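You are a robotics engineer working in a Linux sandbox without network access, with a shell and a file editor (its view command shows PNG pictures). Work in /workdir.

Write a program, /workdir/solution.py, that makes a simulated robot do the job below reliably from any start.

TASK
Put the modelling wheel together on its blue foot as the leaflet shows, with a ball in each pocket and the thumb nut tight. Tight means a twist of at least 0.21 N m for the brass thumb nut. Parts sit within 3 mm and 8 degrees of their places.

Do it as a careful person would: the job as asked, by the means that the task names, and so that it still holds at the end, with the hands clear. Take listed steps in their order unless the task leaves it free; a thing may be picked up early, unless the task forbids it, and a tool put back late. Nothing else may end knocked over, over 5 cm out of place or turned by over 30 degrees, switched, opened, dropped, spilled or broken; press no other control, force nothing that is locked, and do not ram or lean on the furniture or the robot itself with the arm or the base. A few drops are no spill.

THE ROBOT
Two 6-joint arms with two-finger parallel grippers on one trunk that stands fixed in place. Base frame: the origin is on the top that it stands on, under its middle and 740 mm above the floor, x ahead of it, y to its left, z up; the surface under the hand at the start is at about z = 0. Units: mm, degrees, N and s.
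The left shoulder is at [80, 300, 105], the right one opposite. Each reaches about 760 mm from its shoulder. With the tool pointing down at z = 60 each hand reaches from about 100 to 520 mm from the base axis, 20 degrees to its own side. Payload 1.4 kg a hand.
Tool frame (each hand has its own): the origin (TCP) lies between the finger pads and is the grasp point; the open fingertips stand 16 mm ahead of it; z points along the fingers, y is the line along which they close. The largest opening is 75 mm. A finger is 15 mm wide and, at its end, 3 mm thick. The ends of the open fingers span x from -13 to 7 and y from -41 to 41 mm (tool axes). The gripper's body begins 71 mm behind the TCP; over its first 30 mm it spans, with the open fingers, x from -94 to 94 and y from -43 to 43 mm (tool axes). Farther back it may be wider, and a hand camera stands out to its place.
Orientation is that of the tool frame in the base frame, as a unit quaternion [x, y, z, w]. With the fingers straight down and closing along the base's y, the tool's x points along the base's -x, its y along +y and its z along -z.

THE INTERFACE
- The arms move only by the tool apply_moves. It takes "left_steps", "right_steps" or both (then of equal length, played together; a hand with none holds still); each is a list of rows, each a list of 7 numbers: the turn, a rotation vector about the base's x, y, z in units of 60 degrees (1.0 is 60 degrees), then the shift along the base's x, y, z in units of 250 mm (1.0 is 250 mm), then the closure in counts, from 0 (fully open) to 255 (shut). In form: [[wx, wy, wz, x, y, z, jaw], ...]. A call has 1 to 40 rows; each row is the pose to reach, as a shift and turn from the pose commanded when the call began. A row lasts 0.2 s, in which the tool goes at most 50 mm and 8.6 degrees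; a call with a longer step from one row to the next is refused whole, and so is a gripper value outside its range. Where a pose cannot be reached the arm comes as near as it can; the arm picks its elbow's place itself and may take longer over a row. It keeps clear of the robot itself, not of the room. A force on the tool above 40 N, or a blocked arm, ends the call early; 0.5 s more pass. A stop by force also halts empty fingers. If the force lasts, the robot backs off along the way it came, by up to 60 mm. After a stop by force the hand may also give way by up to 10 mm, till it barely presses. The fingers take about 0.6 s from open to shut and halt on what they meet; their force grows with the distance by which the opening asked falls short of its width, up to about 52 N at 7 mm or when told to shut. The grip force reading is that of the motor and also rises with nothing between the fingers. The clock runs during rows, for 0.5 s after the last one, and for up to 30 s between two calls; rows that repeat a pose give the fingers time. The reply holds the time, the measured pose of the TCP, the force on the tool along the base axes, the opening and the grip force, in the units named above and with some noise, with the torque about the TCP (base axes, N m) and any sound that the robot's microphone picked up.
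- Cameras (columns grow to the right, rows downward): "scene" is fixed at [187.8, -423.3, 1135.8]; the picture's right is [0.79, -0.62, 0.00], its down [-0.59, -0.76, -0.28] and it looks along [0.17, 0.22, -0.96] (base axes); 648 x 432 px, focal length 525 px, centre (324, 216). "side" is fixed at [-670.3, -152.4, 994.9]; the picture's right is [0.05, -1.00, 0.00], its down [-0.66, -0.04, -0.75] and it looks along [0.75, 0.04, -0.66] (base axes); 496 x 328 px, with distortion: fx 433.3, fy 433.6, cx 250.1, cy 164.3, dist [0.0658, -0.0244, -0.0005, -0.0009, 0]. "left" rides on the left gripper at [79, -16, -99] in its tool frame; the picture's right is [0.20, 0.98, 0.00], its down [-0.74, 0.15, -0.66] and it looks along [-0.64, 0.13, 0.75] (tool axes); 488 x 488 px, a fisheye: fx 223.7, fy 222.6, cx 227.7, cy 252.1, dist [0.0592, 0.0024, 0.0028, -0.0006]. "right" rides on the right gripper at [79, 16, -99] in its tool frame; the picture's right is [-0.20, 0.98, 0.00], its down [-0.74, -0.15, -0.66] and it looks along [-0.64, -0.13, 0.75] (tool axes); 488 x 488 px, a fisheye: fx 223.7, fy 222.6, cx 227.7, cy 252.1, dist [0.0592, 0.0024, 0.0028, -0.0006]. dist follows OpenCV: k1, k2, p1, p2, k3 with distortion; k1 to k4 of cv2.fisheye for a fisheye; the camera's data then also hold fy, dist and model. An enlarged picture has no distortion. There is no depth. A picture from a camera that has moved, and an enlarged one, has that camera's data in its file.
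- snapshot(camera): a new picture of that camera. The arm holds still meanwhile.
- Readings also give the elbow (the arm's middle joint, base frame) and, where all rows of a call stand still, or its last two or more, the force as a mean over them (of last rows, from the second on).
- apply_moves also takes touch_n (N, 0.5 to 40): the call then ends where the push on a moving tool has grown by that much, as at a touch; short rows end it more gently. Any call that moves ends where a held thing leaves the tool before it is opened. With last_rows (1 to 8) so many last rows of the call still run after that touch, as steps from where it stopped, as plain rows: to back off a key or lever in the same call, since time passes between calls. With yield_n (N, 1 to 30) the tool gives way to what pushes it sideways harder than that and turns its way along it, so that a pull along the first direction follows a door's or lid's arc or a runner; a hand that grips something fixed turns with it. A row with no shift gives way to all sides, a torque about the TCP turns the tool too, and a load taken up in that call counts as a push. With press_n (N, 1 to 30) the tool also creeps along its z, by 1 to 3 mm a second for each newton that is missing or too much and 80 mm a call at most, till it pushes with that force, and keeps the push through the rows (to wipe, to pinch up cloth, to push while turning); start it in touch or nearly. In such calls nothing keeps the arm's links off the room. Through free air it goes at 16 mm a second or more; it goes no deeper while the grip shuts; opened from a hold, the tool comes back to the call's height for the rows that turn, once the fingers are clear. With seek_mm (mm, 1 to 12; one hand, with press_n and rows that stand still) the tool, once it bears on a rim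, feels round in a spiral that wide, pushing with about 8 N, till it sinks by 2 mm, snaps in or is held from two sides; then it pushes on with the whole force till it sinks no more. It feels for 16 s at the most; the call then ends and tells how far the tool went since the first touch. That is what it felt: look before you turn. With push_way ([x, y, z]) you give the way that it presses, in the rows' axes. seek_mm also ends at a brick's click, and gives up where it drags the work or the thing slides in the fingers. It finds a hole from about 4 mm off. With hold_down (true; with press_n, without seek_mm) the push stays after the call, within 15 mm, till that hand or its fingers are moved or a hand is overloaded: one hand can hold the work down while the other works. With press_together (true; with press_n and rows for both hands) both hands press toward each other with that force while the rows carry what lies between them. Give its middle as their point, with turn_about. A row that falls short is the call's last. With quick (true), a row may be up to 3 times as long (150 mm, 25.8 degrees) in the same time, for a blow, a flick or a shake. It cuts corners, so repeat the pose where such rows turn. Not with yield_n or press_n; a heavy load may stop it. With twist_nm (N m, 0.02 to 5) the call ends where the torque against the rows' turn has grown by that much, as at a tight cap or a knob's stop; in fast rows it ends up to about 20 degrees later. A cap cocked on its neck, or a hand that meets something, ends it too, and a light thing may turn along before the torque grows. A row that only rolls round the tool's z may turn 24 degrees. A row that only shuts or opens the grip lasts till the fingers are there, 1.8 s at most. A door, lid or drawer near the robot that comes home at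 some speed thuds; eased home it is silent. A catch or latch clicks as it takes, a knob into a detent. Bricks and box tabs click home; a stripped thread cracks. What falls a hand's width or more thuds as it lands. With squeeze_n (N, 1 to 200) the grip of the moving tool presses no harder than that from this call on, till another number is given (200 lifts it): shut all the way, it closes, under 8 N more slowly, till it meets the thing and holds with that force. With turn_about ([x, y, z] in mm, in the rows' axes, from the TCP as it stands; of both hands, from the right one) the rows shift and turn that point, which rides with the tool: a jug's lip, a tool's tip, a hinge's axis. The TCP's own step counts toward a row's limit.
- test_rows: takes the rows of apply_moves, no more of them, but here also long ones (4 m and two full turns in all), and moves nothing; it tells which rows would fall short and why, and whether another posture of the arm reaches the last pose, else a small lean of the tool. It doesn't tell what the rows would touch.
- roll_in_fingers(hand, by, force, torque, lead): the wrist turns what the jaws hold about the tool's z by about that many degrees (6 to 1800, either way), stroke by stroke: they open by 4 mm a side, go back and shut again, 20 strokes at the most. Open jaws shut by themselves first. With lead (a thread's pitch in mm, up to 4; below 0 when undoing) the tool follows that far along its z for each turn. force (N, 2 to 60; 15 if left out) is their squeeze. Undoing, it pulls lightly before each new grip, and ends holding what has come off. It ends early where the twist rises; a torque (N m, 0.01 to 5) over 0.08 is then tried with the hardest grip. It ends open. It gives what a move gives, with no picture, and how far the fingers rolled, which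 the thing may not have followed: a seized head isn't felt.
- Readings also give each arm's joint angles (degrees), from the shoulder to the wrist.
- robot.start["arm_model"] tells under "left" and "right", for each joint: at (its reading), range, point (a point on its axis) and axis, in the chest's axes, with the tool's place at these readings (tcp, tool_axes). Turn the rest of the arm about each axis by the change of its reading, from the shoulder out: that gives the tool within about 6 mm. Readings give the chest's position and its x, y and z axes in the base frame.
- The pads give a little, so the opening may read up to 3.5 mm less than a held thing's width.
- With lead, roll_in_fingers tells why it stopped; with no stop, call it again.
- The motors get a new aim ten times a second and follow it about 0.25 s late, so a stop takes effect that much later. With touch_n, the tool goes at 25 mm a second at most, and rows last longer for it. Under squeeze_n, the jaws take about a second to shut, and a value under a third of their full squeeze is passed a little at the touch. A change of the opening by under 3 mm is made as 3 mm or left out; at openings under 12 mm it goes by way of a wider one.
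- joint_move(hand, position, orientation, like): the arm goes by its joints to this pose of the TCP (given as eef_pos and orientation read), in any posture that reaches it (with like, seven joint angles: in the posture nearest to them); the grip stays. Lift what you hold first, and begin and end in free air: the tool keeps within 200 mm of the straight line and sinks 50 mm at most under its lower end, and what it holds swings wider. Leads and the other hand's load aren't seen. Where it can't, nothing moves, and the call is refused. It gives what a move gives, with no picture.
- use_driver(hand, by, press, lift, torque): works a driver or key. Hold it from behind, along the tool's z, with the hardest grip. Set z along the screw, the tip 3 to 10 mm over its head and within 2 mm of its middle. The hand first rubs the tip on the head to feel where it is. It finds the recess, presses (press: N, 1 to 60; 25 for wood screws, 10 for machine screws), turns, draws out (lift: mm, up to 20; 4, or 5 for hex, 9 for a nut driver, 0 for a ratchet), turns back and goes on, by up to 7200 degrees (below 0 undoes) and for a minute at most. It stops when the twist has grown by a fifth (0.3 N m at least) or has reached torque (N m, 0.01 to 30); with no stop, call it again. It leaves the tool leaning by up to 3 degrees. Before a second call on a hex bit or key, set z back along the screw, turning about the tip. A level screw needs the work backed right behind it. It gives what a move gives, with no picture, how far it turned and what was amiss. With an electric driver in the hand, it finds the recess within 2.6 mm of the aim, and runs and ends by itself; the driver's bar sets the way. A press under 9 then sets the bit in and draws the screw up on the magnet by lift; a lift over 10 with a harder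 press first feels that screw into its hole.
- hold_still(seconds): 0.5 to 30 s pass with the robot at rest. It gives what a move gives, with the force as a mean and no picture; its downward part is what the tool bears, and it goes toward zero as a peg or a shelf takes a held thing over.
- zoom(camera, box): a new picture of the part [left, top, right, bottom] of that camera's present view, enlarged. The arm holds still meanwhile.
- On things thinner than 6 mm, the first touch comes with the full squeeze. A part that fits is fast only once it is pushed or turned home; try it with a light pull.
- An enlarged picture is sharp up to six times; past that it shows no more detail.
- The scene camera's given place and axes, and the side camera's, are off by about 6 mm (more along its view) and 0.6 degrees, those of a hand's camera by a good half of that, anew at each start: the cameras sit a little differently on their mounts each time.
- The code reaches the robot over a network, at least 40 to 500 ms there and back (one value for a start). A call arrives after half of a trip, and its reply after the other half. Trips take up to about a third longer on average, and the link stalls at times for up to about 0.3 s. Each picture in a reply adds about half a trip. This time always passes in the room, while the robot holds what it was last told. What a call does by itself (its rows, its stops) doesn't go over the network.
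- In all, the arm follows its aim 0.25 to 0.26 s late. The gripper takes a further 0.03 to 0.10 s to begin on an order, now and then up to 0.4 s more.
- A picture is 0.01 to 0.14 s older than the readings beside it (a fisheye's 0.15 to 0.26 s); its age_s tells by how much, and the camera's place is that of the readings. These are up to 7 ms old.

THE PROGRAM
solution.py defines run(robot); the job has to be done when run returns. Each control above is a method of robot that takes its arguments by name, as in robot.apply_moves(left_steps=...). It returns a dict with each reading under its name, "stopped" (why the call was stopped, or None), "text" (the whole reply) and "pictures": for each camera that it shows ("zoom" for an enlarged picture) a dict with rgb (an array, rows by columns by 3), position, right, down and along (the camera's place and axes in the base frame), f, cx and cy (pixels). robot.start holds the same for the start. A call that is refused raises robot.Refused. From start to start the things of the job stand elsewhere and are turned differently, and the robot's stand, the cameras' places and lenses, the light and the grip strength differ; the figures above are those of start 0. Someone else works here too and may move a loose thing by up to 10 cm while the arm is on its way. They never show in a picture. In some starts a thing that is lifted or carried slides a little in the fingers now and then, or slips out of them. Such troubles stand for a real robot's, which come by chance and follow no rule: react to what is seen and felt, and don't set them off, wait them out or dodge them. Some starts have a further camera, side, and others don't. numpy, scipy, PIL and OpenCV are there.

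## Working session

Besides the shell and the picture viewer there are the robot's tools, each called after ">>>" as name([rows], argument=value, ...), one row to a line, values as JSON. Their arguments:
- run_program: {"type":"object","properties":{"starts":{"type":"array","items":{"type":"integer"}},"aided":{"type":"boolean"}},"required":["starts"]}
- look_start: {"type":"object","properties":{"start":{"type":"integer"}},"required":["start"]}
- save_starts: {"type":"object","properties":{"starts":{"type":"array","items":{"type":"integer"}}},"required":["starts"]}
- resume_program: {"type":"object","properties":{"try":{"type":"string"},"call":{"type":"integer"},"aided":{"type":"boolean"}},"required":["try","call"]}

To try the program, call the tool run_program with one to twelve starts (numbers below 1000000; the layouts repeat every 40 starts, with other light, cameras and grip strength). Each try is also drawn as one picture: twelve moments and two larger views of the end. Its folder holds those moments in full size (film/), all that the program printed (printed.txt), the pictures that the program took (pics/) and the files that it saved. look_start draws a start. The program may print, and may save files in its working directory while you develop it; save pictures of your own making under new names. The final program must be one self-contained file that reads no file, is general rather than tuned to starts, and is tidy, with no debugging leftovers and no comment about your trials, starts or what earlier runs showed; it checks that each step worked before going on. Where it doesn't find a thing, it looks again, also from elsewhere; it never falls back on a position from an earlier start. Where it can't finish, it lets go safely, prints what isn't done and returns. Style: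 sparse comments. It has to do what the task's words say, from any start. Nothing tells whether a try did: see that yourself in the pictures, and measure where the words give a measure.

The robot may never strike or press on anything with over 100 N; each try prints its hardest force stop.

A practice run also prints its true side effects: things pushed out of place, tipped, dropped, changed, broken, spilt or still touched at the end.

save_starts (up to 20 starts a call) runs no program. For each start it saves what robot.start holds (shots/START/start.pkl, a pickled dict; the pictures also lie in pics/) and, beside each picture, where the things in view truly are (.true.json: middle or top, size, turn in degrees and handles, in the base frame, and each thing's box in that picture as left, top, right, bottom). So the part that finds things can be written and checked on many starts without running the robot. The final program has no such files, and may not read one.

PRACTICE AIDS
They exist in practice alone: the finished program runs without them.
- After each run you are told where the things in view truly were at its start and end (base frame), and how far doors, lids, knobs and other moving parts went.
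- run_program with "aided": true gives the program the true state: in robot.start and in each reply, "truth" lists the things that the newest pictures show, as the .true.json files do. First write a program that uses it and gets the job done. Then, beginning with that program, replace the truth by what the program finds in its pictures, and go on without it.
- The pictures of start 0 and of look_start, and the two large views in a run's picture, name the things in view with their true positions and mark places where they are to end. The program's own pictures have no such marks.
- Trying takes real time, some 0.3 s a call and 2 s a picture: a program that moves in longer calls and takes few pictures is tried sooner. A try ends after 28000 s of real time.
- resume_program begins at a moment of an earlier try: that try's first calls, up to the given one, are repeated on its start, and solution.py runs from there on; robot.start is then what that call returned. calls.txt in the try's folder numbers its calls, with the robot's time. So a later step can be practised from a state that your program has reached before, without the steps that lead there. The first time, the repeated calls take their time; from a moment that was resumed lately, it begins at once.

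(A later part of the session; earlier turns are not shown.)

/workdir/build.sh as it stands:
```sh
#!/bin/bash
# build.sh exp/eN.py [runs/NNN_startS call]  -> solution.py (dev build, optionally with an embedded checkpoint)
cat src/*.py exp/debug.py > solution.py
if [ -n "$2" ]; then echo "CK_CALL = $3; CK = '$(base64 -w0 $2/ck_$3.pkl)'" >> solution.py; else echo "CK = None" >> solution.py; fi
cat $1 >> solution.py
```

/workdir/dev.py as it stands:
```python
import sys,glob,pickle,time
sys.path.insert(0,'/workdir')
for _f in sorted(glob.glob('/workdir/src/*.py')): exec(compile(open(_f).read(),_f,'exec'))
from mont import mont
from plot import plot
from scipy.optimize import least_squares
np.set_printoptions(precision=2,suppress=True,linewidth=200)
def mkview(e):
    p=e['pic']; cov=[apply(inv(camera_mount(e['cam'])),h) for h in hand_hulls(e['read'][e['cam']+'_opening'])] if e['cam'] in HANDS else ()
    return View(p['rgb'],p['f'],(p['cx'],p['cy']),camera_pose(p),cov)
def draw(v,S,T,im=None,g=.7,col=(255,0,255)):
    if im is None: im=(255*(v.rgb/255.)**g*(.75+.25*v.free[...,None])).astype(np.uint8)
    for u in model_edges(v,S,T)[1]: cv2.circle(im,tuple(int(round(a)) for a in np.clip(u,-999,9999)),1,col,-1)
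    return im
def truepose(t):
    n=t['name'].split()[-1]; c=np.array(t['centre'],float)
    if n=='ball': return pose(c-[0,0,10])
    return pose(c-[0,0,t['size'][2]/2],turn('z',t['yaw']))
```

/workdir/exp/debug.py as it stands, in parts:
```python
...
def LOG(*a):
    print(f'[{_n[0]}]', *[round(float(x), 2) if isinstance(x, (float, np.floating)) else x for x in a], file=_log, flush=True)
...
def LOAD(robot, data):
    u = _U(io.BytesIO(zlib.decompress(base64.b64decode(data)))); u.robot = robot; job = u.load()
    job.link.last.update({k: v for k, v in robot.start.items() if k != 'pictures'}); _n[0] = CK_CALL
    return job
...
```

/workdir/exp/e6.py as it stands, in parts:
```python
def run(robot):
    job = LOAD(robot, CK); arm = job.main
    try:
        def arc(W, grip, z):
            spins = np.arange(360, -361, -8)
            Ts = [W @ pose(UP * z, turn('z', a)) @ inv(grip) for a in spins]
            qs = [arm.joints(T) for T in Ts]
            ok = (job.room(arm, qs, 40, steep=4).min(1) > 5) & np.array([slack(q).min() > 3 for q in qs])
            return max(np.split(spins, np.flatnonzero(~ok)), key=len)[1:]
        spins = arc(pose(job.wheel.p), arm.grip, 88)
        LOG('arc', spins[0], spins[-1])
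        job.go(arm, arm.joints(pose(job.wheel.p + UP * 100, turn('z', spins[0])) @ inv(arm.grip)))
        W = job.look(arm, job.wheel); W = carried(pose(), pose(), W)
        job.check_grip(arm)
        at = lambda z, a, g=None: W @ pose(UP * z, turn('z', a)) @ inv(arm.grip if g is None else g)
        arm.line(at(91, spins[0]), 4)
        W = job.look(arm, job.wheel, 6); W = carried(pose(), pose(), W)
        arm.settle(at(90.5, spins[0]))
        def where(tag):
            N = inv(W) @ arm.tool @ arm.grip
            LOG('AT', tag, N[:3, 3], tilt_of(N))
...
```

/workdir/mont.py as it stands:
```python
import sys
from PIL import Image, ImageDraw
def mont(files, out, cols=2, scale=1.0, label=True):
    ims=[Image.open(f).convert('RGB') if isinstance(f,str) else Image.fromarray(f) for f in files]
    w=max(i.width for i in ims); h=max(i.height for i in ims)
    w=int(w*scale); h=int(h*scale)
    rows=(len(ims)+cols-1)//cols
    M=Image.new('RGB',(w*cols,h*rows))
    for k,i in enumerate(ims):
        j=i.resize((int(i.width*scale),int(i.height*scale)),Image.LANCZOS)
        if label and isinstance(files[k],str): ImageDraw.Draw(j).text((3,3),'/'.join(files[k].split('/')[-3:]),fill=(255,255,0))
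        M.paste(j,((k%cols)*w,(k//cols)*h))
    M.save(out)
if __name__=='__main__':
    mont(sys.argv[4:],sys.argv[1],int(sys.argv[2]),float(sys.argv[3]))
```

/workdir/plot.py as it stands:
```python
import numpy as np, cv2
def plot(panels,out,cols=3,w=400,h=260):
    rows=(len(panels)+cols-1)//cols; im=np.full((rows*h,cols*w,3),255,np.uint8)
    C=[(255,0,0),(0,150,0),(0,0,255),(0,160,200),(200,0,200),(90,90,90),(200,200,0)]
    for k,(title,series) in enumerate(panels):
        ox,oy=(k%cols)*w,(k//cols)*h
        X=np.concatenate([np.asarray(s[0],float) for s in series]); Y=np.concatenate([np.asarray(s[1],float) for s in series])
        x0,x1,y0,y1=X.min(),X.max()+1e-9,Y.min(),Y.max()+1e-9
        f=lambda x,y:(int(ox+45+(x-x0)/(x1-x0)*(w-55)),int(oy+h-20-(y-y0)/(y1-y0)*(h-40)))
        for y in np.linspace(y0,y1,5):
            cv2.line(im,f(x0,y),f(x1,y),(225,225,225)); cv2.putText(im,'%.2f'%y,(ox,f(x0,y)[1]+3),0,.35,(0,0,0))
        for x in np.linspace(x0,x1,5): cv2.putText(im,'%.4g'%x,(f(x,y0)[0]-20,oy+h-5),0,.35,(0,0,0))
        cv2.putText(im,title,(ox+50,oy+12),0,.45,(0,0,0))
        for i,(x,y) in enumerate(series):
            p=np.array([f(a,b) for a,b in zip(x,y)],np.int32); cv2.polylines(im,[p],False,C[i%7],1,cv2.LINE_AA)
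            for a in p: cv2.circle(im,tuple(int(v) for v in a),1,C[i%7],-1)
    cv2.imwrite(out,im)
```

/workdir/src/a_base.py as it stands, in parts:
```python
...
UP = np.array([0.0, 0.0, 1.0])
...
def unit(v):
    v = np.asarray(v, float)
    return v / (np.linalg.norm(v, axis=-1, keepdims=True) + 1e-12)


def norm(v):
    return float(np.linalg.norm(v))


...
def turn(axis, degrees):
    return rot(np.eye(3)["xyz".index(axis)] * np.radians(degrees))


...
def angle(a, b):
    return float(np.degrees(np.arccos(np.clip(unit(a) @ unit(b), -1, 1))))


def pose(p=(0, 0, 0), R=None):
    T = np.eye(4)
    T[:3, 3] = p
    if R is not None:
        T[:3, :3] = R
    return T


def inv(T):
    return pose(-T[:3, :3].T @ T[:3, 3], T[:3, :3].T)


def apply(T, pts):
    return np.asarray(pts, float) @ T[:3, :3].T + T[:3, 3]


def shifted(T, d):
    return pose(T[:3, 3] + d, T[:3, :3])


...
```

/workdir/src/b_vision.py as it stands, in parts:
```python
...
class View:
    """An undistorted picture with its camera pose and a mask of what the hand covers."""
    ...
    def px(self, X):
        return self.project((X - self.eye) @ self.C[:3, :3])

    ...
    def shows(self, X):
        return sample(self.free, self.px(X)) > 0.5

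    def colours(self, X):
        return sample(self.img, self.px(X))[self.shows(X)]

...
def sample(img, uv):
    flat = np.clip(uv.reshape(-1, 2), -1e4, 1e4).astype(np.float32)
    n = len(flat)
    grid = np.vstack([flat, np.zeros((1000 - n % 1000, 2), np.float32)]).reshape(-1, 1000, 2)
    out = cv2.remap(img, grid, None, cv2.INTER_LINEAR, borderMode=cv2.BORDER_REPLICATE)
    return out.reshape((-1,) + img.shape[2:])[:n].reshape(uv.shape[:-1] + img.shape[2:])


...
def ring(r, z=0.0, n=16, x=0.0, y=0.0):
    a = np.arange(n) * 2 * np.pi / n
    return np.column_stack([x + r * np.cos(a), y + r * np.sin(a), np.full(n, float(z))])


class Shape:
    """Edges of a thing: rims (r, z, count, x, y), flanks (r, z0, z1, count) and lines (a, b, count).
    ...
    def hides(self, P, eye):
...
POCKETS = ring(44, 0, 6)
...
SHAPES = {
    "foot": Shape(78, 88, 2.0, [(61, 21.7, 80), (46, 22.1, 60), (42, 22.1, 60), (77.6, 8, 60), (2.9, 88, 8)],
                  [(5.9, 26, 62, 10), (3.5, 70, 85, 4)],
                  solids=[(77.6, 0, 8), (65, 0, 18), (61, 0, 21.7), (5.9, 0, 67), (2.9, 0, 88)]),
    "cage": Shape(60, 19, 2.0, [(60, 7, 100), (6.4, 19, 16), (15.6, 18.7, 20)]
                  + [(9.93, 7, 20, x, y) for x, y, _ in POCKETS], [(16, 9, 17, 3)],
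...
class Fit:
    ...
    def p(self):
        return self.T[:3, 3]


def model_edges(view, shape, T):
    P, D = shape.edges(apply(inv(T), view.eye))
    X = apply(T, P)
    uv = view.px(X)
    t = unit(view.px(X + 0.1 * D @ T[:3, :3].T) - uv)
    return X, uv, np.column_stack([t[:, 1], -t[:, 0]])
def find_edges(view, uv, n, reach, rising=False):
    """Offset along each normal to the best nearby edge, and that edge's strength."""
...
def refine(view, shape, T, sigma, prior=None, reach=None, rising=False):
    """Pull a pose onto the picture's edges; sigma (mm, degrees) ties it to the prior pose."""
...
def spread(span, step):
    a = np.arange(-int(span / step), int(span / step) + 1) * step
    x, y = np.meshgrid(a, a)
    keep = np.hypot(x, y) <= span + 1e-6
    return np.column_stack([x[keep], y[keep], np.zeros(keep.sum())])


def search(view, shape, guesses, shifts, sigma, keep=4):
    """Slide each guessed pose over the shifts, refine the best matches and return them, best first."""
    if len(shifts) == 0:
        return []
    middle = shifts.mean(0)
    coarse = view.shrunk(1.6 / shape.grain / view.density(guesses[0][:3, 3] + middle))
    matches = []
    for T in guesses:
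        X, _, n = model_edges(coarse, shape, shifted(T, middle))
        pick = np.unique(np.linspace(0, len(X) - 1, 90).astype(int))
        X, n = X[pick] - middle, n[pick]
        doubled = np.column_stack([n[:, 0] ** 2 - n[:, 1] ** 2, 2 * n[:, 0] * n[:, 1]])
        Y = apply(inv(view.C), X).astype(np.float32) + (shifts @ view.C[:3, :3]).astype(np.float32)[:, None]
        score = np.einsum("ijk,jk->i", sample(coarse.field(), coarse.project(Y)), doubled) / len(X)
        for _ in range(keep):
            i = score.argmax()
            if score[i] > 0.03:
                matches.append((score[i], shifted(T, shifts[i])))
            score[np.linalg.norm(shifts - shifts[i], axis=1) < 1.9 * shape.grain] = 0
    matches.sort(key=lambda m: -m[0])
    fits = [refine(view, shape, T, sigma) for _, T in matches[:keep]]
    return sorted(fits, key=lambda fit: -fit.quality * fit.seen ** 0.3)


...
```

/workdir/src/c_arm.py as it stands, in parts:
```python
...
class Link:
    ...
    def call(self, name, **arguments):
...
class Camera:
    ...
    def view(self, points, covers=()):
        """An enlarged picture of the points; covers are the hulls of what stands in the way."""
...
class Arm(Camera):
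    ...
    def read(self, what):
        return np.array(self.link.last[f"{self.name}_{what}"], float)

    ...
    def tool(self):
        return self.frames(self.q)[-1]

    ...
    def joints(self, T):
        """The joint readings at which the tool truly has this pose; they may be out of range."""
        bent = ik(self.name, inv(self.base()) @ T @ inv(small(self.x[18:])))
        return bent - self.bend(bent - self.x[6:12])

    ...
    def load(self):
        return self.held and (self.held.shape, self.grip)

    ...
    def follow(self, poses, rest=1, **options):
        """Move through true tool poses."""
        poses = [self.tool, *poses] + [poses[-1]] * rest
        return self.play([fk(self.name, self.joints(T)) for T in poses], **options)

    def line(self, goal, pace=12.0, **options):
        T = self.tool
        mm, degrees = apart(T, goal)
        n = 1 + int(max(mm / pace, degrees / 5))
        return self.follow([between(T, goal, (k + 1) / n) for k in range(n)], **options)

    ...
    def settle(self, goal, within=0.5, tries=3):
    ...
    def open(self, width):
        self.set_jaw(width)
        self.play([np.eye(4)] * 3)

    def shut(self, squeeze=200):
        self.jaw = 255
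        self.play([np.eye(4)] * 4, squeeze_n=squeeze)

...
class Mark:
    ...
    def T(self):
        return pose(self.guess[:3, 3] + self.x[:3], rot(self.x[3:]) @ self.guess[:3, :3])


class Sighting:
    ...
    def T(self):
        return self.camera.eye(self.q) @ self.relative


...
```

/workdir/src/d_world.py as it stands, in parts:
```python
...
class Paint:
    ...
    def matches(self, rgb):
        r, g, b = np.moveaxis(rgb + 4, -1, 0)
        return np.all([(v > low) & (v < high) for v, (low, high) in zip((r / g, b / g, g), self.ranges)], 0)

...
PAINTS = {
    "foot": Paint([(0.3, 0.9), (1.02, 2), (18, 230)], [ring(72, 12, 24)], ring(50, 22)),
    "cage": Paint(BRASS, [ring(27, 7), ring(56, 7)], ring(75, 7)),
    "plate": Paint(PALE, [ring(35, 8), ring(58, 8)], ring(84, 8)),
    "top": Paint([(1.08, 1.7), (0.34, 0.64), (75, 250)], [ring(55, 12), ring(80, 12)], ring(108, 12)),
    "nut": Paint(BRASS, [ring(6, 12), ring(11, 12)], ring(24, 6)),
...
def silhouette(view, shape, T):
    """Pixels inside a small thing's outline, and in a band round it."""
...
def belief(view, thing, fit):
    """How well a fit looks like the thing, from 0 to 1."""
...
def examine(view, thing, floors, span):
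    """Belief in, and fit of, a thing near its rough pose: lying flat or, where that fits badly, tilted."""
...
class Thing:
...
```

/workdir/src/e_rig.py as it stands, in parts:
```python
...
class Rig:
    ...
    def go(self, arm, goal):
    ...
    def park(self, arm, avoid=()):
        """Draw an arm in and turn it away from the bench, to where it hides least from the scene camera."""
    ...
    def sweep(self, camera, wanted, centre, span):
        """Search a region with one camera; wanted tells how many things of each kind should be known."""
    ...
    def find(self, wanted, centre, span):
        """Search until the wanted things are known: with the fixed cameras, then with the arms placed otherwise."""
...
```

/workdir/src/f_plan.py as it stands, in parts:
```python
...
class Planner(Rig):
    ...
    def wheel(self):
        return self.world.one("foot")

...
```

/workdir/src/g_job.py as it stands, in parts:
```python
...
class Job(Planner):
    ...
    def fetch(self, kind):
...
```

>>> resume_program(try="010_start8", call=243, aided=true)

```text
start 8: the program ran to its end; ended at 336 s after 1 calls; force stops 0; side effects: none; picture: runs/011_start8/film.png
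truly, at the start (base frame, mm): brass ball cage middle [367.0, 5.0, 24.0], turned -86.0 degrees; steel ball middle [156.0, -76.0, 10.0], turned 84.0 degrees; steel ball middle [451.0, -159.0, 10.0], turned 172.0 degrees; steel ball middle [281.0, -108.0, 10.0], turned -41.0 degrees; steel ball middle [244.0, 199.0, 10.0], turned 70.0 degrees; steel ball middle [405.0, -174.0, 10.0], turned 63.0 degrees; steel ball middle [428.0, -228.0, 10.0], turned 156.0 degrees; aluminium turning plate middle [251.0, -431.0, 12.0], turned -59.0 degrees; steel collar middle [344.0, -178.0, 5.0], turned 73.0 degrees; round plywood top middle [388.0, -710.0, 48.0], turned 52.0 degrees; brass thumb nut middle [232.0, 57.0, 20.0], turned -65.0 degrees; iron wheel foot middle [230.0, -230.0, 44.0], turned -90.0 degrees; leaflet middle [596.0, -149.0, 133.0], turned -94.0 degrees; bearing board middle [316.0, 39.0, 13.0], turned -86.0 degrees
truly, at the end (base frame, mm): brass ball cage middle [230.0, -230.0, 32.0], turned -135.0 degrees; steel ball middle [241.0, -188.0, 32.0], turned 66.0 degrees; steel ball middle [220.0, -272.0, 32.0], turned 64.0 degrees; steel ball middle [273.0, -218.0, 32.0], turned -71.0 degrees; steel ball middle [188.0, -241.0, 32.0], turned 9.0 degrees; steel ball middle [261.0, -261.0, 32.0], turned 88.0 degrees; steel ball middle [199.0, -199.0, 32.0], turned 170.0 degrees; aluminium turning plate middle [230.0, -230.0, 54.0], turned -4.0 degrees; steel collar middle [230.0, -230.0, 71.0], turned 73.0 degrees; round plywood top middle [388.0, -710.0, 48.0], turned 52.0 degrees; brass thumb nut middle [273.0, -107.0, 6.0], turned -12.0 degrees; iron wheel foot middle [230.0, -230.0, 44.0], turned -90.0 degrees; bearing board middle [316.0, 39.0, 13.0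], turned -86.0 degrees; leaflet middle [596.0, -149.0, 133.0], turned -94.0 degrees
^^^^^^^^^^^^^^^^^^^^^^^^^^^^^^^^^^^^^^
  File "solution.py", line 1080, in go
    raise Trouble(f"the {arm.name} arm did not arrive: {stopped}")
<run_path>.Trouble: the right arm did not arrive: stopped in row 11 (right hand): the held thing left the tool; the commanded pose is now the measured one

real 182.3534595966339 cpu 0.662641815
```

```bash
cd /workdir && python3 - <<'EOF'
s=open('exp/e6.py').read()
s=s.replace('''        spins = arc(pose(job.wheel.p), arm.grip, 88)
        LOG('arc', spins[0], spins[-1])
        job.go(arm, arm.joints(pose(job.wheel.p + UP * 100, turn('z', spins[0])) @ inv(arm.grip)))
''','''        for _ in range(3):
            try:
                spins = arc(pose(job.wheel.p), arm.grip, 88)
                LOG('arc', spins[0], spins[-1])
                job.go(arm, arm.joints(pose(job.wheel.p + UP * 100, turn('z', spins[0])) @ inv(arm.grip)))
                break
            except Trouble:
                arm.held = None; p = arm.tool[:3, 3]; arm.open(75)
                if not job.sweep(arm, {'nut': 1}, p, 130):
                    job.park(arm); job.find({'nut': 1}, p, 300)
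                job.fetch('nut')
''')
open('exp/e6.py','w').write(s)
EOF
./build.sh exp/e6.py runs/010_start8 243
```

```text
(no output)
```

>>> resume_program(try="010_start8", call=243, aided=true)

```text
start 8: the program ran to its end; ended at 485 s after 72 calls; force stops 0; side effects: none; picture: runs/012_start8/film.png
truly, at the start (base frame, mm): brass ball cage middle [367.0, 5.0, 24.0], turned -86.0 degrees; steel ball middle [156.0, -76.0, 10.0], turned 84.0 degrees; steel ball middle [451.0, -159.0, 10.0], turned 172.0 degrees; steel ball middle [281.0, -108.0, 10.0], turned -41.0 degrees; steel ball middle [244.0, 199.0, 10.0], turned 70.0 degrees; steel ball middle [405.0, -174.0, 10.0], turned 63.0 degrees; steel ball middle [428.0, -228.0, 10.0], turned 156.0 degrees; aluminium turning plate middle [251.0, -431.0, 12.0], turned -59.0 degrees; steel collar middle [344.0, -178.0, 5.0], turned 73.0 degrees; round plywood top middle [388.0, -710.0, 48.0], turned 52.0 degrees; brass thumb nut middle [232.0, 57.0, 20.0], turned -65.0 degrees; iron wheel foot middle [230.0, -230.0, 44.0], turned -90.0 degrees; leaflet middle [596.0, -149.0, 133.0], turned -94.0 degrees; bearing board middle [316.0, 39.0, 13.0], turned -86.0 degrees
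truly, at the end (base frame, mm): brass ball cage middle [230.0, -230.0, 32.0], turned -135.0 degrees; aluminium turning plate middle [230.0, -230.0, 54.0], turned -5.0 degrees; steel collar middle [230.0, -230.0, 70.0], turned 66.0 degrees; round plywood top middle [388.0, -710.0, 48.0], turned 52.0 degrees; brass thumb nut middle [230.0, -230.0, 81.0], turned 11.0 degrees; iron wheel foot middle [230.0, -230.0, 44.0], turned -90.0 degrees; bearing board middle [316.0, 39.0, 13.0], turned -86.0 degrees; lid middle [210.0, 830.0, 106.0], turned -90.0 degrees; leaflet middle [596.0, -149.0, 133.0], turned -94.0 degrees; clay slip tub middle [210.0, 830.0, 54.0], turned -90.0 degrees
real 174.93401074409485 cpu 2.193384397
```

```bash
cd /workdir && cut -c1-230 runs/012_start8/log.txt | sed "s/{'foot_top_z': //g; s/, ('foot', \[230.0, -230.0, 44.0\], -90.0, 0, \[0.0, 88.0\]})//" | grep -v "quick\|\. r 2 \[0. 0. 0.\] 126" | awk 'NR<=42 || NR>=72'
```

```text
[243] arc 80 -152
[244]    . r 17 [ -12.7 -283.7   55.5] 255  p [ 225.5 -242.3  117.3] F [-0.7  0.5 -1. ] tz 0.0 w 29.4 t 336.9 
[245] note right foot q 0.87 seen 0.8 shift [ 1.1 -0.2 -0.7] tilt 0.08 mark [ 240.3 -226.7   -0.1] local [ 0.1 -0.1 -0.5] 0.03
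[246] grip nut q 0.86 seen 0.69 b 0.93 d [ 0.1 -0.1 -0. ] [ 0.3  0.1 -0. ]
[247]    . r 4 [  1.7   2.2 -11.1] 255  p [ 226.6 -240.4  107.2] F [ 0.6  0.7 -0.1] tz -0.01 w 29.4 t 338.9 
[248] note right foot q 0.89 seen 0.76 shift [-0.1  0.7 -0.4] tilt 0.1 mark [ 240.3 -226.5   -0.2] local [-0.1  0.4 -0.2] 0.05
[249]    . r 2 [ 0.5  1.1 -1.3] 255  p [ 226.7 -239.4  104.7] F [-0.9 -0.2 -1. ] tz 0.03 w 29.4 t 340.3 
[250]    . r 2 [0.4 0.1 1.2] 255  p [ 227.3 -239.2  105.6] F [ 0.   0.  -0.9] tz 0.02 w 29.4 t 341.3 
[251]    . r 3 [-0.2 -0.1 -2.2] 255 {'touch_n': 7} p [ 227.5 -239.2  104.1] F [ 0.9  0.1 -0.4] tz 0.03 w 29.4 t 342.5 
[251] AT 88 [ 0.4  0.1 88.7] 0.16
[252]    . r 3 [-0.4 -0.1 -2.2] 255 {'touch_n': 7} p [ 226.5 -238.6  101.9] F [0.7 0.  1.3] tz 0.0 w 29.4 t 343.8 
[252] AT 86.5 [-0.6  0.7 86.5] 0.06
[253]    . r 2 [ 0.6 -0.7 -1.5] 255 {'touch_n': 7} p [ 227.1 -239.3  101.3] F [0.  1.2 0.2] tz 0.01 w 29.4 t 345.0 
[253] AT 85 [-0.  -0.  85.9] 0.07
[254]    . r 2 [-0.   0.  -1.9] 255 {'touch_n': 7} p [ 227.  -238.8   98.6] F [ 0.1 -1.3  0. ] tz 0.01 w 29.4 t 346.0 
[254] AT 84 [-0.   0.6 83.3] 0.36
[255] TRUTH [(' nut', [230.0, -230.0, 89.0], 16.0, 0, [83.0, 96.0]})]
[255] CHECKPOINT on tip
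[256]    . r 30 [ 7.   3.7 -0.1] 255 {'twist_nm': 0.25} p [ 233.1 -236.2   98.1] F [-0.5 -1.5  0.3] tz 0.02 w 27.6 t 352.8 
[256] AT turned [-1.1 -1.3 82. ] 0.87
[257] TRUTH [(' nut', [230.0, -230.0, 88.0], 156.0, 0, [82.0, 94.0]})]
[258] AT open [-0.3 -0.6 82.4] 0.49
[259] TRUTH [(' nut', [230.0, -230.0, 88.0], 155.0, 0, [82.0, 94.0]})]
[261]    . r 2 [-1.3 -1.8 -0.7] 126  p [ 227.1 -241.8   97.8] F [-0.7  0.9 -0.7] tz -0.01 w 37.8 t 358.8 
[262]    . r 2 [ 0.5  0.9 -0.3] 126  p [ 227.5 -241.9   96.6] F [0.5 1.1 1. ] tz -0.01 w 37.8 t 359.8 
[263]    . r 3 [0. 0. 0.] 255 {'squeeze_n': 14} p [ 227.7 -241.    96.7] F [0.2 0.9 0. ] tz 0.0 w 29.7 t 361.8 
[263] AT shut [ 0.1 -0.1 81.7] 0.11
[264]    . r 31 [6.5 7.1 2.2] 255 {'twist_nm': 0.15} p [ 233.5 -234.9   98.4] F [ 0.1 -0.3 -0.4] tz -0.01 w 28.3 t 368.6 
[264] AT turned [-0.7 -1.1 81.2] 0.68
[266] TRUTH [(' nut', [230.0, -230.0, 87.0], -73.0, 0, [81.0, 93.0]})]
[268]    . r 2 [-1.5 -2.  -0.4] 126  p [ 228.5 -241.3   97.5] F [0.6 0.  0. ] tz 0.0 w 38.1 t 374.3 
[269]    . r 2 [-0.9  0.4 -0.9] 126  p [ 227.  -241.6   96.6] F [-0.1  1.   0.4] tz -0.02 w 38.1 t 375.3 
[270]    . r 3 [0. 0. 0.] 255 {'squeeze_n': 14} p [ 227.  -240.9   96.1] F [1.6 1.2 0. ] tz 0.0 w 30.1 t 377.1 
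[270] AT shut [-0.5  0.  81.3] 0.36
[271]    . r 31 [7.2 7.  2. ] 255 {'twist_nm': 0.15} p [ 233.6 -233.8   97.4] F [ 1.4 -0.5 -0.2] tz 0.02 w 28.3 t 384.0 
[271] AT turned [-0.5  0.1 80.3] 0.46
[273] TRUTH [(' nut', [230.0, -230.0, 86.0], 62.0, 0, [80.0, 92.0]})]
[275]    . r 2 [ 0.1 -1.1 -1. ] 126  p [ 227.3 -241.6   95.4] F [-0.2  1.   0.3] tz 0.0 w 38.5 t 389.7 
[276]    . r 3 [0. 0. 0.] 255 {'squeeze_n': 14} p [ 227.7 -241.6   95.4] F [-0.7  0.9  3.7] tz 0.0 w 30.1 t 391.5 
[276] AT shut [ 0.1 -0.8 80.5] 0.34
[277]    . r 31 [6.5 7.7 1.8] 255 {'twist_nm': 0.15} p [ 233.7 -235.3   96.5] F [ 0.6  0.5 -2.4] tz 0.08 w 28.3 t 398.3 
[277] AT turned [-0.4 -1.5 79.3] 0.63
[307] AT turned [-0.6 -1.1 75.8] 0.25
[309] TRUTH [(' nut', [230.0, -230.0, 81.0], 153.0, 0, [75.0, 87.0]})]
[311]    . r 2 [-1.9 -1.9 -0.6] 126  p [ 227.2 -240.9   90.1] F [-0.9  0.1  0. ] tz 0.05 w 38.1 t 475.9 
[312]    . r 3 [0. 0. 0.] 255 {'squeeze_n': 14} p [ 227.  -240.5   90.4] F [0.6 0.1 0. ] tz 0.01 w 30.1 t 477.8 
[312] AT shut [-0.6  0.4 75.5] 0.1
[313]    . r 31 [7.2 6.5 2. ] 255 {'twist_nm': 0.15} p [ 232.1 -231.    94.7] F [-0.2  0.9 -0.1] tz -0.01 w 28.3 t 483.9 ['stopped in row 20 (right hand): the torque grew by the amount asked; the commanded pose is now the measured
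[313] AT turned [-1.1 -0.2 74.9] 0.83
[315] TRUTH [(' nut', [230.0, -230.0, 81.0], 11.0, 0, [75.0, 87.0]})]
[315] CHECKPOINT run down
```

```bash
cd /workdir && tail -3 runs/012_start8/calls.txt
cat > exp/e7.py <<'EOF'
def run(robot):
    job = LOAD(robot, CK); arm = job.main; W, spins = job.extra['W'], job.extra['spins']
    try:
        at = lambda z, a: W @ pose(UP * z, turn('z', a)) @ inv(arm.grip)
        def spin():
            N = inv(W) @ arm.tool @ arm.grip
            return float(np.degrees(np.arctan2(N[1, 0], N[0, 0])))
        def truth():
            r = job.link.call('zoom', camera='right', box=[150, 150, 350, 350])
            LOG('TRUTH', 'spin', spin(), 'tz', arm.read('wrist_torque')[2], 'g', arm.read('gripper_force'), [(t['name'][-4:], t['yaw']) for t in r['truth'] if t['name'][-4:] in (' nut', 'foot', 'llar')])
        arm.line(at(75, 20)); arm.settle(at(75, 20), 0.8)
        arm.shut(200); truth()
        for k in range(22):
            arm.follow([arm.tool @ arm.grip @ pose(R=turn('z', -1.5 if k < 12 else -3)) @ inv(arm.grip)], rest=2); truth()
        arm.open(38); truth()
    except Exception:
        LOG(traceback.format_exc()); print(traceback.format_exc()[-300:])
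    print('real', time.time() - _t0, 'cpu', time.process_time())
EOF
./build.sh exp/e7.py runs/012_start8 315
```

```text
313 483.9 s apply_moves
314 485.2 s apply_moves
315 485.3 s zoom
```

>>> resume_program(try="012_start8", call=315, aided=true)

```text
start 8: the program ran to its end; ended at 521 s after 49 calls; force stops 0; side effects: none; picture: runs/013_start8/film.png
truly, at the start (base frame, mm): brass ball cage middle [367.0, 5.0, 24.0], turned -86.0 degrees; steel ball middle [156.0, -76.0, 10.0], turned 84.0 degrees; steel ball middle [451.0, -159.0, 10.0], turned 172.0 degrees; steel ball middle [281.0, -108.0, 10.0], turned -41.0 degrees; steel ball middle [244.0, 199.0, 10.0], turned 70.0 degrees; steel ball middle [405.0, -174.0, 10.0], turned 63.0 degrees; steel ball middle [428.0, -228.0, 10.0], turned 156.0 degrees; aluminium turning plate middle [251.0, -431.0, 12.0], turned -59.0 degrees; steel collar middle [344.0, -178.0, 5.0], turned 73.0 degrees; round plywood top middle [388.0, -710.0, 48.0], turned 52.0 degrees; brass thumb nut middle [232.0, 57.0, 20.0], turned -65.0 degrees; iron wheel foot middle [230.0, -230.0, 44.0], turned -90.0 degrees; leaflet middle [596.0, -149.0, 133.0], turned -94.0 degrees; bearing board middle [316.0, 39.0, 13.0], turned -86.0 degrees
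truly, at the end (base frame, mm): brass ball cage middle [230.0, -230.0, 32.0], turned -143.0 degrees; aluminium turning plate middle [230.0, -231.0, 54.0], turned -24.0 degrees; steel collar middle [230.0, -230.0, 70.0], turned 45.0 degrees; round plywood top middle [388.0, -710.0, 48.0], turned 52.0 degrees; brass thumb nut middle [230.0, -230.0, 81.0], turned -24.0 degrees; iron wheel foot middle [230.0, -230.0, 44.0], turned -90.0 degrees; bearing board middle [316.0, 39.0, 13.0], turned -86.0 degrees; lid middle [210.0, 830.0, 106.0], turned -90.0 degrees; leaflet middle [596.0, -149.0, 133.0], turned -94.0 degrees; clay slip tub middle [210.0, 830.0, 54.0], turned -90.0 degrees
real 240.41452598571777 cpu 0.846614308
```

```bash
cd /workdir && grep "TRUTH\|stopped\|sound\|Trace" runs/013_start8/log.txt | cut -c1-200
```

```text
[318] TRUTH spin 19.91 tz 0.01 g 59.1 [('llar', 66.0), (' nut', 11.0), ('foot', -90.0)]
[320] TRUTH spin 19.56 tz 0.05 g 58.7 [('llar', 66.0), (' nut', 11.0), ('foot', -90.0)]
[322] TRUTH spin 17.84 tz 0.14 g 58.9 [('llar', 65.0), (' nut', 9.0), ('foot', -90.0)]
[324] TRUTH spin 16.45 tz 0.13 g 58.5 [('llar', 65.0), (' nut', 8.0), ('foot', -90.0)]
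[326] TRUTH spin 15.08 tz 0.13 g 59.0 [('llar', 64.0), (' nut', 7.0), ('foot', -90.0)]
[328] TRUTH spin 14.15 tz 0.17 g 59.5 [('llar', 63.0), (' nut', 6.0), ('foot', -90.0)]
[330] TRUTH spin 12.32 tz 0.15 g 59.1 [('llar', 62.0), (' nut', 4.0), ('foot', -90.0)]
[332] TRUTH spin 11.16 tz 0.16 g 59.7 [('llar', 61.0), (' nut', 3.0), ('foot', -90.0)]
[334] TRUTH spin 9.78 tz 0.16 g 59.5 [('llar', 61.0), (' nut', 1.0), ('foot', -90.0)]
[336] TRUTH spin 7.84 tz 0.13 g 59.4 [('llar', 60.0), (' nut', -1.0), ('foot', -90.0)]
[338] TRUTH spin 6.46 tz 0.12 g 59.3 [('llar', 59.0), (' nut', -2.0), ('foot', -90.0)]
[340] TRUTH spin 5.66 tz 0.19 g 58.3 [('llar', 58.0), (' nut', -3.0), ('foot', -90.0)]
[342] TRUTH spin 4.17 tz 0.17 g 59.0 [('llar', 58.0), (' nut', -4.0), ('foot', -90.0)]
[344] TRUTH spin 1.41 tz 0.27 g 58.6 [('llar', 56.0), (' nut', -7.0), ('foot', -90.0)]
[346] TRUTH spin -1.92 tz 0.31 g 59.2 [('llar', 55.0), (' nut', -10.0), ('foot', -90.0)]
[348] TRUTH spin -3.86 tz 0.36 g 59.1 [('llar', 54.0), (' nut', -12.0), ('foot', -90.0)]
[350] TRUTH spin -6.96 tz 0.43 g 59.1 [('llar', 53.0), (' nut', -15.0), ('foot', -90.0)]
[352] TRUTH spin -9.4 tz 0.53 g 59.2 [('llar', 51.0), (' nut', -17.0), ('foot', -90.0)]
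[354] TRUTH spin -12.4 tz 0.49 g 59.1 [('llar', 49.0), (' nut', -19.0), ('foot', -90.0)]
[356] TRUTH spin -15.66 tz 0.43 g 59.0 [('llar', 48.0), (' nut', -20.0), ('foot', -90.0)]
[358] TRUTH spin -18.59 tz 0.43 g 59.5 [('llar', 47.0), (' nut', -22.0), ('foot', -90.0)]
[360] TRUTH spin -21.88 tz 0.36 g 59.0 [('llar', 46.0), (' nut', -23.0), ('foot', -90.0)]
[362] TRUTH spin -24.95 tz 0.37 g 59.2 [('llar', 45.0), (' nut', -24.0), ('foot', -90.0)]
[364] TRUTH spin -27.68 tz -0.03 g 0.0 [('llar', 45.0), (' nut', -24.0), ('foot', -90.0)]
```

```bash
cd /workdir
python3 - <<'EOF'
s=open('src/b_vision.py').read()
s=s.replace('''    return sorted(fits, key=lambda fit: -fit.quality * fit.seen ** 0.3)
''','''    return sorted(fits, key=lambda fit: -fit.merit)


def polish(view, shape, fit, sigma):
    """Try fresh starts round a poor fit, which may have caught on a neighbouring edge or a reflection."""
    if fit.quality > 0.8:
        return fit
    fits = [refine(view, shape, shifted(fit.T, d), sigma, reach=1.5) for d in spread(7, 2.2)]
    return max([fit, *fits], key=lambda fit: fit.merit)
''')
s=s.replace('''        return self.T[:3, 3]


def model_edges''','''        return self.T[:3, 3]

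    @property
    def merit(self):
        return self.quality * self.seen ** 0.3


def model_edges''')
open('src/b_vision.py','w').write(s)
open('dev.py','a').write('''def views(run):
    pics=sorted(glob.glob(f'/workdir/runs/{run}/pics/*_zoom.png'),key=lambda f:int(f.split('/')[-1].split('_')[0])); out=[]
    with open(f'/workdir/runs/{run}/views.pkl','rb') as f:
        while True:
            try: e=pickle.load(f)
            except EOFError: return out
            if e['index']<len(pics): e['file']=pics[e['index']]; e['run']=run; out.append(e)
def getview(e): return View(cv2.imread(e['file'])[...,::-1].copy(),e['f'],e['centre'],e['C'],e['covers'])
''')
EOF
cat > /tmp/t.py <<'EOF'
exec(open('/workdir/dev.py').read())
for run in ('010_start1','010_start8','010_start9'):
    V=views(run); print(run,len(V),len(glob.glob(f'runs/{run}/pics/*_zoom.png')),sum('zoom' in l for l in open(f'runs/{run}/calls.txt')))
    out=[]
    for e in V:
        if e['kind']!='ball': continue
        v=getview(e); th=Thing('ball',e['T']); s,f=examine(v,th,e['floors'],e['span']); t=time.time()
        g=polish(v,th.shape,f,[9,9,2,.01,.01,8])
        out.append(f"{f.quality:.2f}>{g.quality:.2f}({norm(g.p-f.p):.1f},b{belief(v,th,g):.2f})")
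    print(' '.join(out),time.time()-t)
EOF
python3 /tmp/t.py
```

```text
010_start1 20 49 49
0.62>0.65(0.0,b0.95) 0.85>0.85(0.0,b1.00) 0.65>0.65(0.0,b0.95) 0.79>0.83(0.9,b1.00) 0.77>0.81(0.1,b1.00) 0.94>0.94(0.0,b1.00) 0.90>0.90(0.0,b1.00) 0.21>0.71(4.2,b0.08) 0.1612405776977539
010_start8 42 83 83
0.88>0.88(0.0,b1.00) 0.67>0.83(1.1,b1.00) 0.77>0.77(0.0,b1.00) 0.54>0.54(0.0,b0.84) 0.69>0.69(0.0,b0.99) 0.88>0.88(0.0,b1.00) 0.83>0.83(0.0,b1.00) 0.94>0.94(0.0,b1.00) 0.75>0.77(0.5,b1.00) 0.83>0.83(0.0,b1.00) 0.75>0.85(1.2,b1.00) 0.77>0.77(0.0,b1.00) 0.14676928520202637
010_start9 33 67 67
0.73>0.73(0.0,b1.00) 0.94>0.94(0.0,b1.00) 0.83>0.83(0.0,b1.00) 0.88>0.88(0.0,b1.00) 0.65>0.75(0.8,b1.00) 0.94>0.94(0.0,b1.00) 0.65>0.65(0.0,b0.95) 0.96>0.96(0.0,b1.00) 0.69>0.71(0.1,b1.00) 0.79>0.81(1.0,b1.00) 0.90>0.90(0.0,b1.00) 0.90>0.90(0.0,b1.00) 0.0004935264587402344
```

```bash
cd /workdir && cat > /tmp/t.py <<'EOF'
exec(open('/workdir/dev.py').read())
def comp(v,th,g):
    i,o=silhouette(v,th.shape,g.T); own=sample(v.img,i)
    if len(own)<80: return None
    lo,hi=np.percentile(own[:,1],[10,90])
    return g.quality,(hi+8)/(lo+8),PAINTS['ball'].matches(own).mean()
P=[];N=[]
for run in ('010_start1','010_start8','010_start9'):
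    for e in views(run):
        if e['kind']!='ball': continue
        v=getview(e); th=Thing('ball',e['T']); s,f=examine(v,th,e['floors'],e['span'])
        g=polish(v,th.shape,f,[9,9,2,.01,.01,8]); P.append(comp(v,th,g))
        if e['span']>10:
          for d in ring(27,0,4):
            T=shifted(g.T,d); f=polish(v,th.shape,refine(v,th.shape,T,[9,9,2,.01,.01,8]),[9,9,2,.01,.01,8])
            if f.seen>.6 and comp(v,th,f): N.append(comp(v,th,f))
print(np.percentile(P,[0,10,50,100],axis=0).T); print(len(N),np.percentile(N,[50,90,100],axis=0).T)
EOF
python3 /tmp/t.py
```

```text
[[0.54 0.65 0.83 0.96]
 [4.11 4.57 5.18 7.45]
 [0.36 0.5  0.63 0.76]]
64 [[0.21 0.29 0.38]
 [1.16 1.83 5.26]
 [0.   0.03 1.  ]]
```

```bash
cd /workdir && cat > /tmp/t.py <<'EOF'
exec(open('/workdir/dev.py').read())
def track(view,T):
    eye=apply(inv(T),view.eye); out=[]
    for c in POCKETS:
        arc=np.array([turn('z',a)@c for a in np.linspace(-10,10,11)])
        dark=np.vstack([arc,arc])+22*UP; light=np.vstack([arc*.905,arc*1.095])+22*UP
        ok=np.ones(22,bool)
        for P in (dark,light):
            through=P+(eye-P)*7/(eye[2]-22)
            ok&=(np.linalg.norm((through-c)[:,:2],axis=1)<9)&(np.linalg.norm(((P+through)/2-c)[:,:2],axis=1)<9)&view.shows(apply(T,P))&~SHAPES['foot'].hides(P+UP*8,eye)&~SHAPES['cage'].hides(P-UP*14,eye)
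        d,l=(sample(view.img,view.px(apply(T,P[ok])))[:,1] for P in (dark,light))
        out.append((ok.sum(),np.mean(d<.55*l) if ok.sum() else -1))
    return out
for run in ('010_start1','010_start8','010_start9'):
    for e in views(run):
        if e['kind']!='cage' or e['floors'][0]!=22: continue
        v=getview(e); th=Thing('cage',e['T']); s,f=examine(v,th,e['floors'],e['span'])
        rim=[]
        for c in POCKETS:
            S=Shape(10,7,1,[(9.93,7,40,c[0],c[1])]); X,uv,n=model_edges(v,S,f.T)
            far=(X-X.mean(0))@unit((X.mean(0)-v.eye)*[1,1,0])>3; k=far&v.shows(X)
            vv=v; ee,st=find_edges(vv,uv[k],n[k],2) if k.sum() else (np.zeros(1),np.zeros(1)); rim.append(np.mean((st>0)&(abs(ee)<1.1)))
        print(e['call'],' '.join(f'{n:2d}:{x:4.1f}/{r:.1f}' for (n,x),r in zip(track(v,shifted(f.T,-22*UP)),rim)))
EOF
python3 /tmp/t.py
```

```text
55  9: 0.0/0.8  9: 0.0/0.7 15: 1.0/0.8 19: 1.0/0.9 19: 1.0/0.9 16: 1.0/0.8
67 19: 1.0/0.7  7: 1.0/0.0 20: 1.0/0.9 22: 1.0/1.0 20: 0.9/0.8 19: 1.0/0.8
74 18: 1.0/0.8 19: 0.3/0.1 20: 1.0/0.8 22: 1.0/1.0 20: 0.9/0.8 19: 1.0/0.8
86 15: 0.9/0.4 13: 0.5/0.2 17: 1.0/0.5 20: 1.0/0.9 21: 1.0/0.8 17: 1.0/0.7
93 15: 0.5/0.4 14: 0.5/0.5 17: 1.0/0.3 20: 1.0/0.9 21: 1.0/0.9 17: 1.0/0.7
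107  4: 0.0/0.2  5: 0.2/0.3 16: 1.0/0.8 19: 1.0/0.9 17: 0.9/1.0 13: 0.8/0.9
113  3: 0.0/0.2  1: 0.0/0.2 16: 0.0/0.3 19: 1.0/0.9 17: 0.9/0.9 13: 0.9/0.9
60  8: 0.6/0.7 14: 0.9/0.8 18: 1.0/0.9 18: 1.0/0.9 15: 1.0/1.0  8: 0.2/0.7
71 12: 1.0/0.0 17: 1.0/0.7 20: 1.0/0.9 21: 1.0/0.8 17: 1.0/0.4 15: 0.9/0.5
79 13: 0.5/0.4 17: 1.0/0.7 20: 1.0/0.9 21: 1.0/1.0 18: 1.0/0.4 15: 0.9/0.6
91  9: 0.1/0.6 16: 1.0/0.8 19: 1.0/0.7 20: 1.0/0.9 17: 1.0/0.9  9: 0.1/0.8
99  9: 0.3/0.6 16: 0.2/0.3 19: 1.0/0.7 20: 1.0/0.8 16: 1.0/0.9  9: 0.2/0.8
114  8: 0.6/0.2 13: 0.4/0.3 17: 1.0/0.9 21: 1.0/0.9 19: 1.0/0.8 16: 0.8/0.8
121  8: 0.5/0.2 13: 0.4/0.2 17: 1.0/0.8 21: 1.0/0.9 19: 1.0/0.7 16: 0.5/0.2
134  4: 0.0/0.5  0:-1.0/0.0 16: 1.0/0.9 17: 1.0/0.9 14: 0.9/1.0  7: 0.3/0.4
140  1: 0.0/0.2 12: 0.2/0.1 16: 0.1/0.1 16: 1.0/0.9 14: 0.8/1.0  7: 0.4/0.4
152 18: 0.3/0.1 20: 0.0/0.6 21: 0.0/1.0 19: 0.5/1.0 17: 1.0/1.0 15: 0.6/0.2
158 18: 0.3/0.2 20: 0.1/0.6 22: 0.0/0.4 20: 0.9/1.0 17: 0.4/0.1 16: 0.6/0.1
172  1: 0.0/0.3 11: 0.4/0.1 17: 0.1/0.3  8: 1.0/0.0 16: 0.0/0.2  0:-1.0/0.0
179  4: 0.0/0.1  4: 0.2/0.0 17: 0.1/0.4 19: 0.4/0.0  6: 0.0/0.1  0:-1.0/0.0
59  8: 0.1/0.6  8: 0.1/0.7 14: 0.9/0.8 18: 1.0/0.9 18: 1.0/0.9 15: 0.9/1.0
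71  9: 0.6/0.3 14: 1.0/1.0 18: 1.0/0.6 21: 1.0/0.9 19: 1.0/0.8 17: 1.0/0.8
78  7: 0.4/0.5 14: 0.4/0.2 18: 1.0/0.7 21: 1.0/0.9 19: 1.0/0.6 17: 1.0/0.6
92 14: 1.0/1.0  3: 0.0/0.4 16: 1.0/0.7 18: 1.0/1.0 21: 1.0/0.9 18: 1.0/0.8
99 15: 0.5/0.2  4: 0.0/0.4 16: 1.0/0.5 18: 1.0/0.9 21: 1.0/1.0 18: 1.0/0.4
111  4: 0.0/0.1 13: 0.4/0.0  8: 1.0/0.0 21: 1.0/1.0 19: 1.0/0.9 16: 1.0/0.9
118  4: 0.0/0.1  5: 0.4/0.0 18: 0.0/0.3 21: 1.0/0.9 19: 1.0/0.9 16: 1.0/0.8
131 12: 0.5/0.4  7: 0.4/0.2 16: 0.2/0.2 19: 1.0/0.9 21: 1.0/0.9 12: 1.0/1.0
138  4: 1.0/0.0  9: 0.3/0.3 16: 0.2/0.2 19: 1.0/0.9 21: 1.0/0.9 17: 0.0/0.1
150  9: 0.4/0.3  0:-1.0/0.0  0:-1.0/0.4  9: 1.0/0.0 19: 1.0/0.4 16: 0.1/0.2
156  9: 0.2/0.2  0:-1.0/0.0 15: 0.2/0.2 18: 0.0/0.2 19: 1.0/0.8 16: 0.1/0.3
169  0:-1.0/0.0  0:-1.0/0.0 11: 0.5/0.0 15: 0.0/0.1 17: 1.0/1.0 14: 0.0/0.3
176  0:-1.0/0.0  2: 0.0/0.1  4: 0.0/0.2 15: 0.0/0.1 17: 0.4/0.1  7: 0.1/0.5
```

```bash
cd /workdir && cat > /tmp/t.py <<'EOF'
exec(open('/workdir/dev.py').read())
def track(view,T):
    eye=apply(inv(T),view.eye); out=[]
    for c in POCKETS:
        P=c+spread(9,.8); off=np.abs(np.linalg.norm(P,axis=1)-44)
        through=P+(eye-P)*7/eye[2]
        ok=(np.linalg.norm((through-c)[:,:2],axis=1)<8.3)&(np.abs(off-2)>.7)&view.shows(apply(T,P))&~SHAPES['foot'].hides(through+UP*22,eye+UP*22)&~SHAPES['cage'].hides(through,eye)
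        g=np.log(view.colours(apply(T,P[ok]))[:,2]+10); light=off[ok]>2
        n=min(light.sum(),(~light).sum())
        out.append((n,np.corrcoef(g,light)[0,1] if n>3 else 0,angle(eye-c,UP)))
    return out
R=[]
for run in ('010_start1','010_start8','010_start9'):
    for e in views(run):
        if e['kind']!='cage' or e['floors'][0]!=22: continue
        v=getview(e); th=Thing('cage',e['T']); s,f=examine(v,th,e['floors'],e['span'])
        r=track(v,f.T); R+=r
        if run[-1]=='8': print(e['call'],' '.join(f'{n:2d}/{a:.0f}:{x:5.2f}' for n,x,a in r))
R=np.array(R)
for lo,hi in ((4,15),(15,30),(30,45),(45,200)):
    k=(R[:,0]>=lo)&(R[:,0]<hi); print(lo,hi,np.histogram(R[k,1],[-1,0,.2,.4,.5,.6,.7,.8,.9,.95,1])[0])
EOF
python3 /tmp/t.py
```

```text
60 35/45: 0.73 48/39: 0.63 58/28: 0.94 60/26: 0.96 49/38: 0.68 41/45: 0.76
71 53/35: 0.66 56/29: 0.81 65/14: 0.95 67/10: 0.93 58/26: 0.78 56/34: 0.73
79 53/35: 0.68 56/28: 0.80 65/14: 0.95 67/9: 0.94 58/25: 0.81 57/34: 0.74
91 44/41: 0.68 52/34: 0.74 61/20: 0.97 64/17: 0.93 53/32: 0.82 50/40: 0.58
99 44/41: 0.70 52/34: 0.01 61/21: 0.97 64/18: 0.94 53/32: 0.80 50/40: 0.63
114 38/39: 0.61 52/37: 0.58 56/27: 0.83 67/12: 0.97 60/21: 0.95 52/34: 0.75
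121 39/39: 0.60 52/37: 0.60 56/27: 0.82 67/13: 0.97 60/21: 0.96 52/34: 0.19
134 16/49: 0.38  0/44: 0.00 52/34: 0.80 62/30: 0.86 46/40: 0.59 38/48: 0.71
140  9/50: 0.21 42/45: 0.19 52/35:-0.12 60/30: 0.85 45/41: 0.58 38/48: 0.70
152 59/26:-0.03 64/14:-0.28 68/4:-0.31 60/20: 0.58 60/29: 0.70 58/31: 0.62
158 59/27: 0.11 62/16:-0.27 71/2:-0.26 63/17: 0.81 60/28: 0.16 59/31: 0.71
172  0/44: 0.00 44/39: 0.32 55/29:-0.35 48/23: 0.98 51/33:-0.30  0/42: 0.00
179  8/44: 0.59 21/39: 0.48 55/29:-0.24 67/23: 0.35 31/33: 0.22  0/41: 0.00
4 15 [1 1 2 0 1 0 1 0 0 0]
15 30 [2 0 2 4 1 0 0 0 0 0]
30 45 [0 2 2 1 1 6 4 0 2 1]
45 200 [19  9  2  3  8 19 20 30 19 25]
```

```bash
cd /workdir && cat > /tmp/t2.py <<'EOF'
exec(open('/workdir/dev.py').read())
rows=[]
for e in views('010_start8'):
    if e['kind']!='cage' or e['call'] not in (60,91,121,152,158): continue
    v=getview(e); th=Thing('cage',e['T']); s,f=examine(v,th,e['floors'],e['span']); row=[]
    for c in POCKETS:
        a=np.linspace(-16,16,160); x,y=np.meshgrid(a,a); P=np.dstack([x,y,0*x])+c
        im=sample(v.img,v.px(apply(f.T,P))).astype(np.uint8)
        eye=apply(inv(f.T),v.eye); th_=P+(eye-P)*7/eye[2]
        im[(np.abs(np.abs(np.linalg.norm(P,axis=2)-44)-2)<.1)]=(255,0,255); im[np.abs(np.linalg.norm((th_-c)[...,:2],axis=2)-8.3)<.1]=(0,255,0)
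        row.append(im)
    rows.append(np.hstack(row))
cv2.imwrite('/tmp/m.png',np.vstack(rows)[...,::-1])
EOF
python3 /tmp/t2.py
```

```text
(no output)
```

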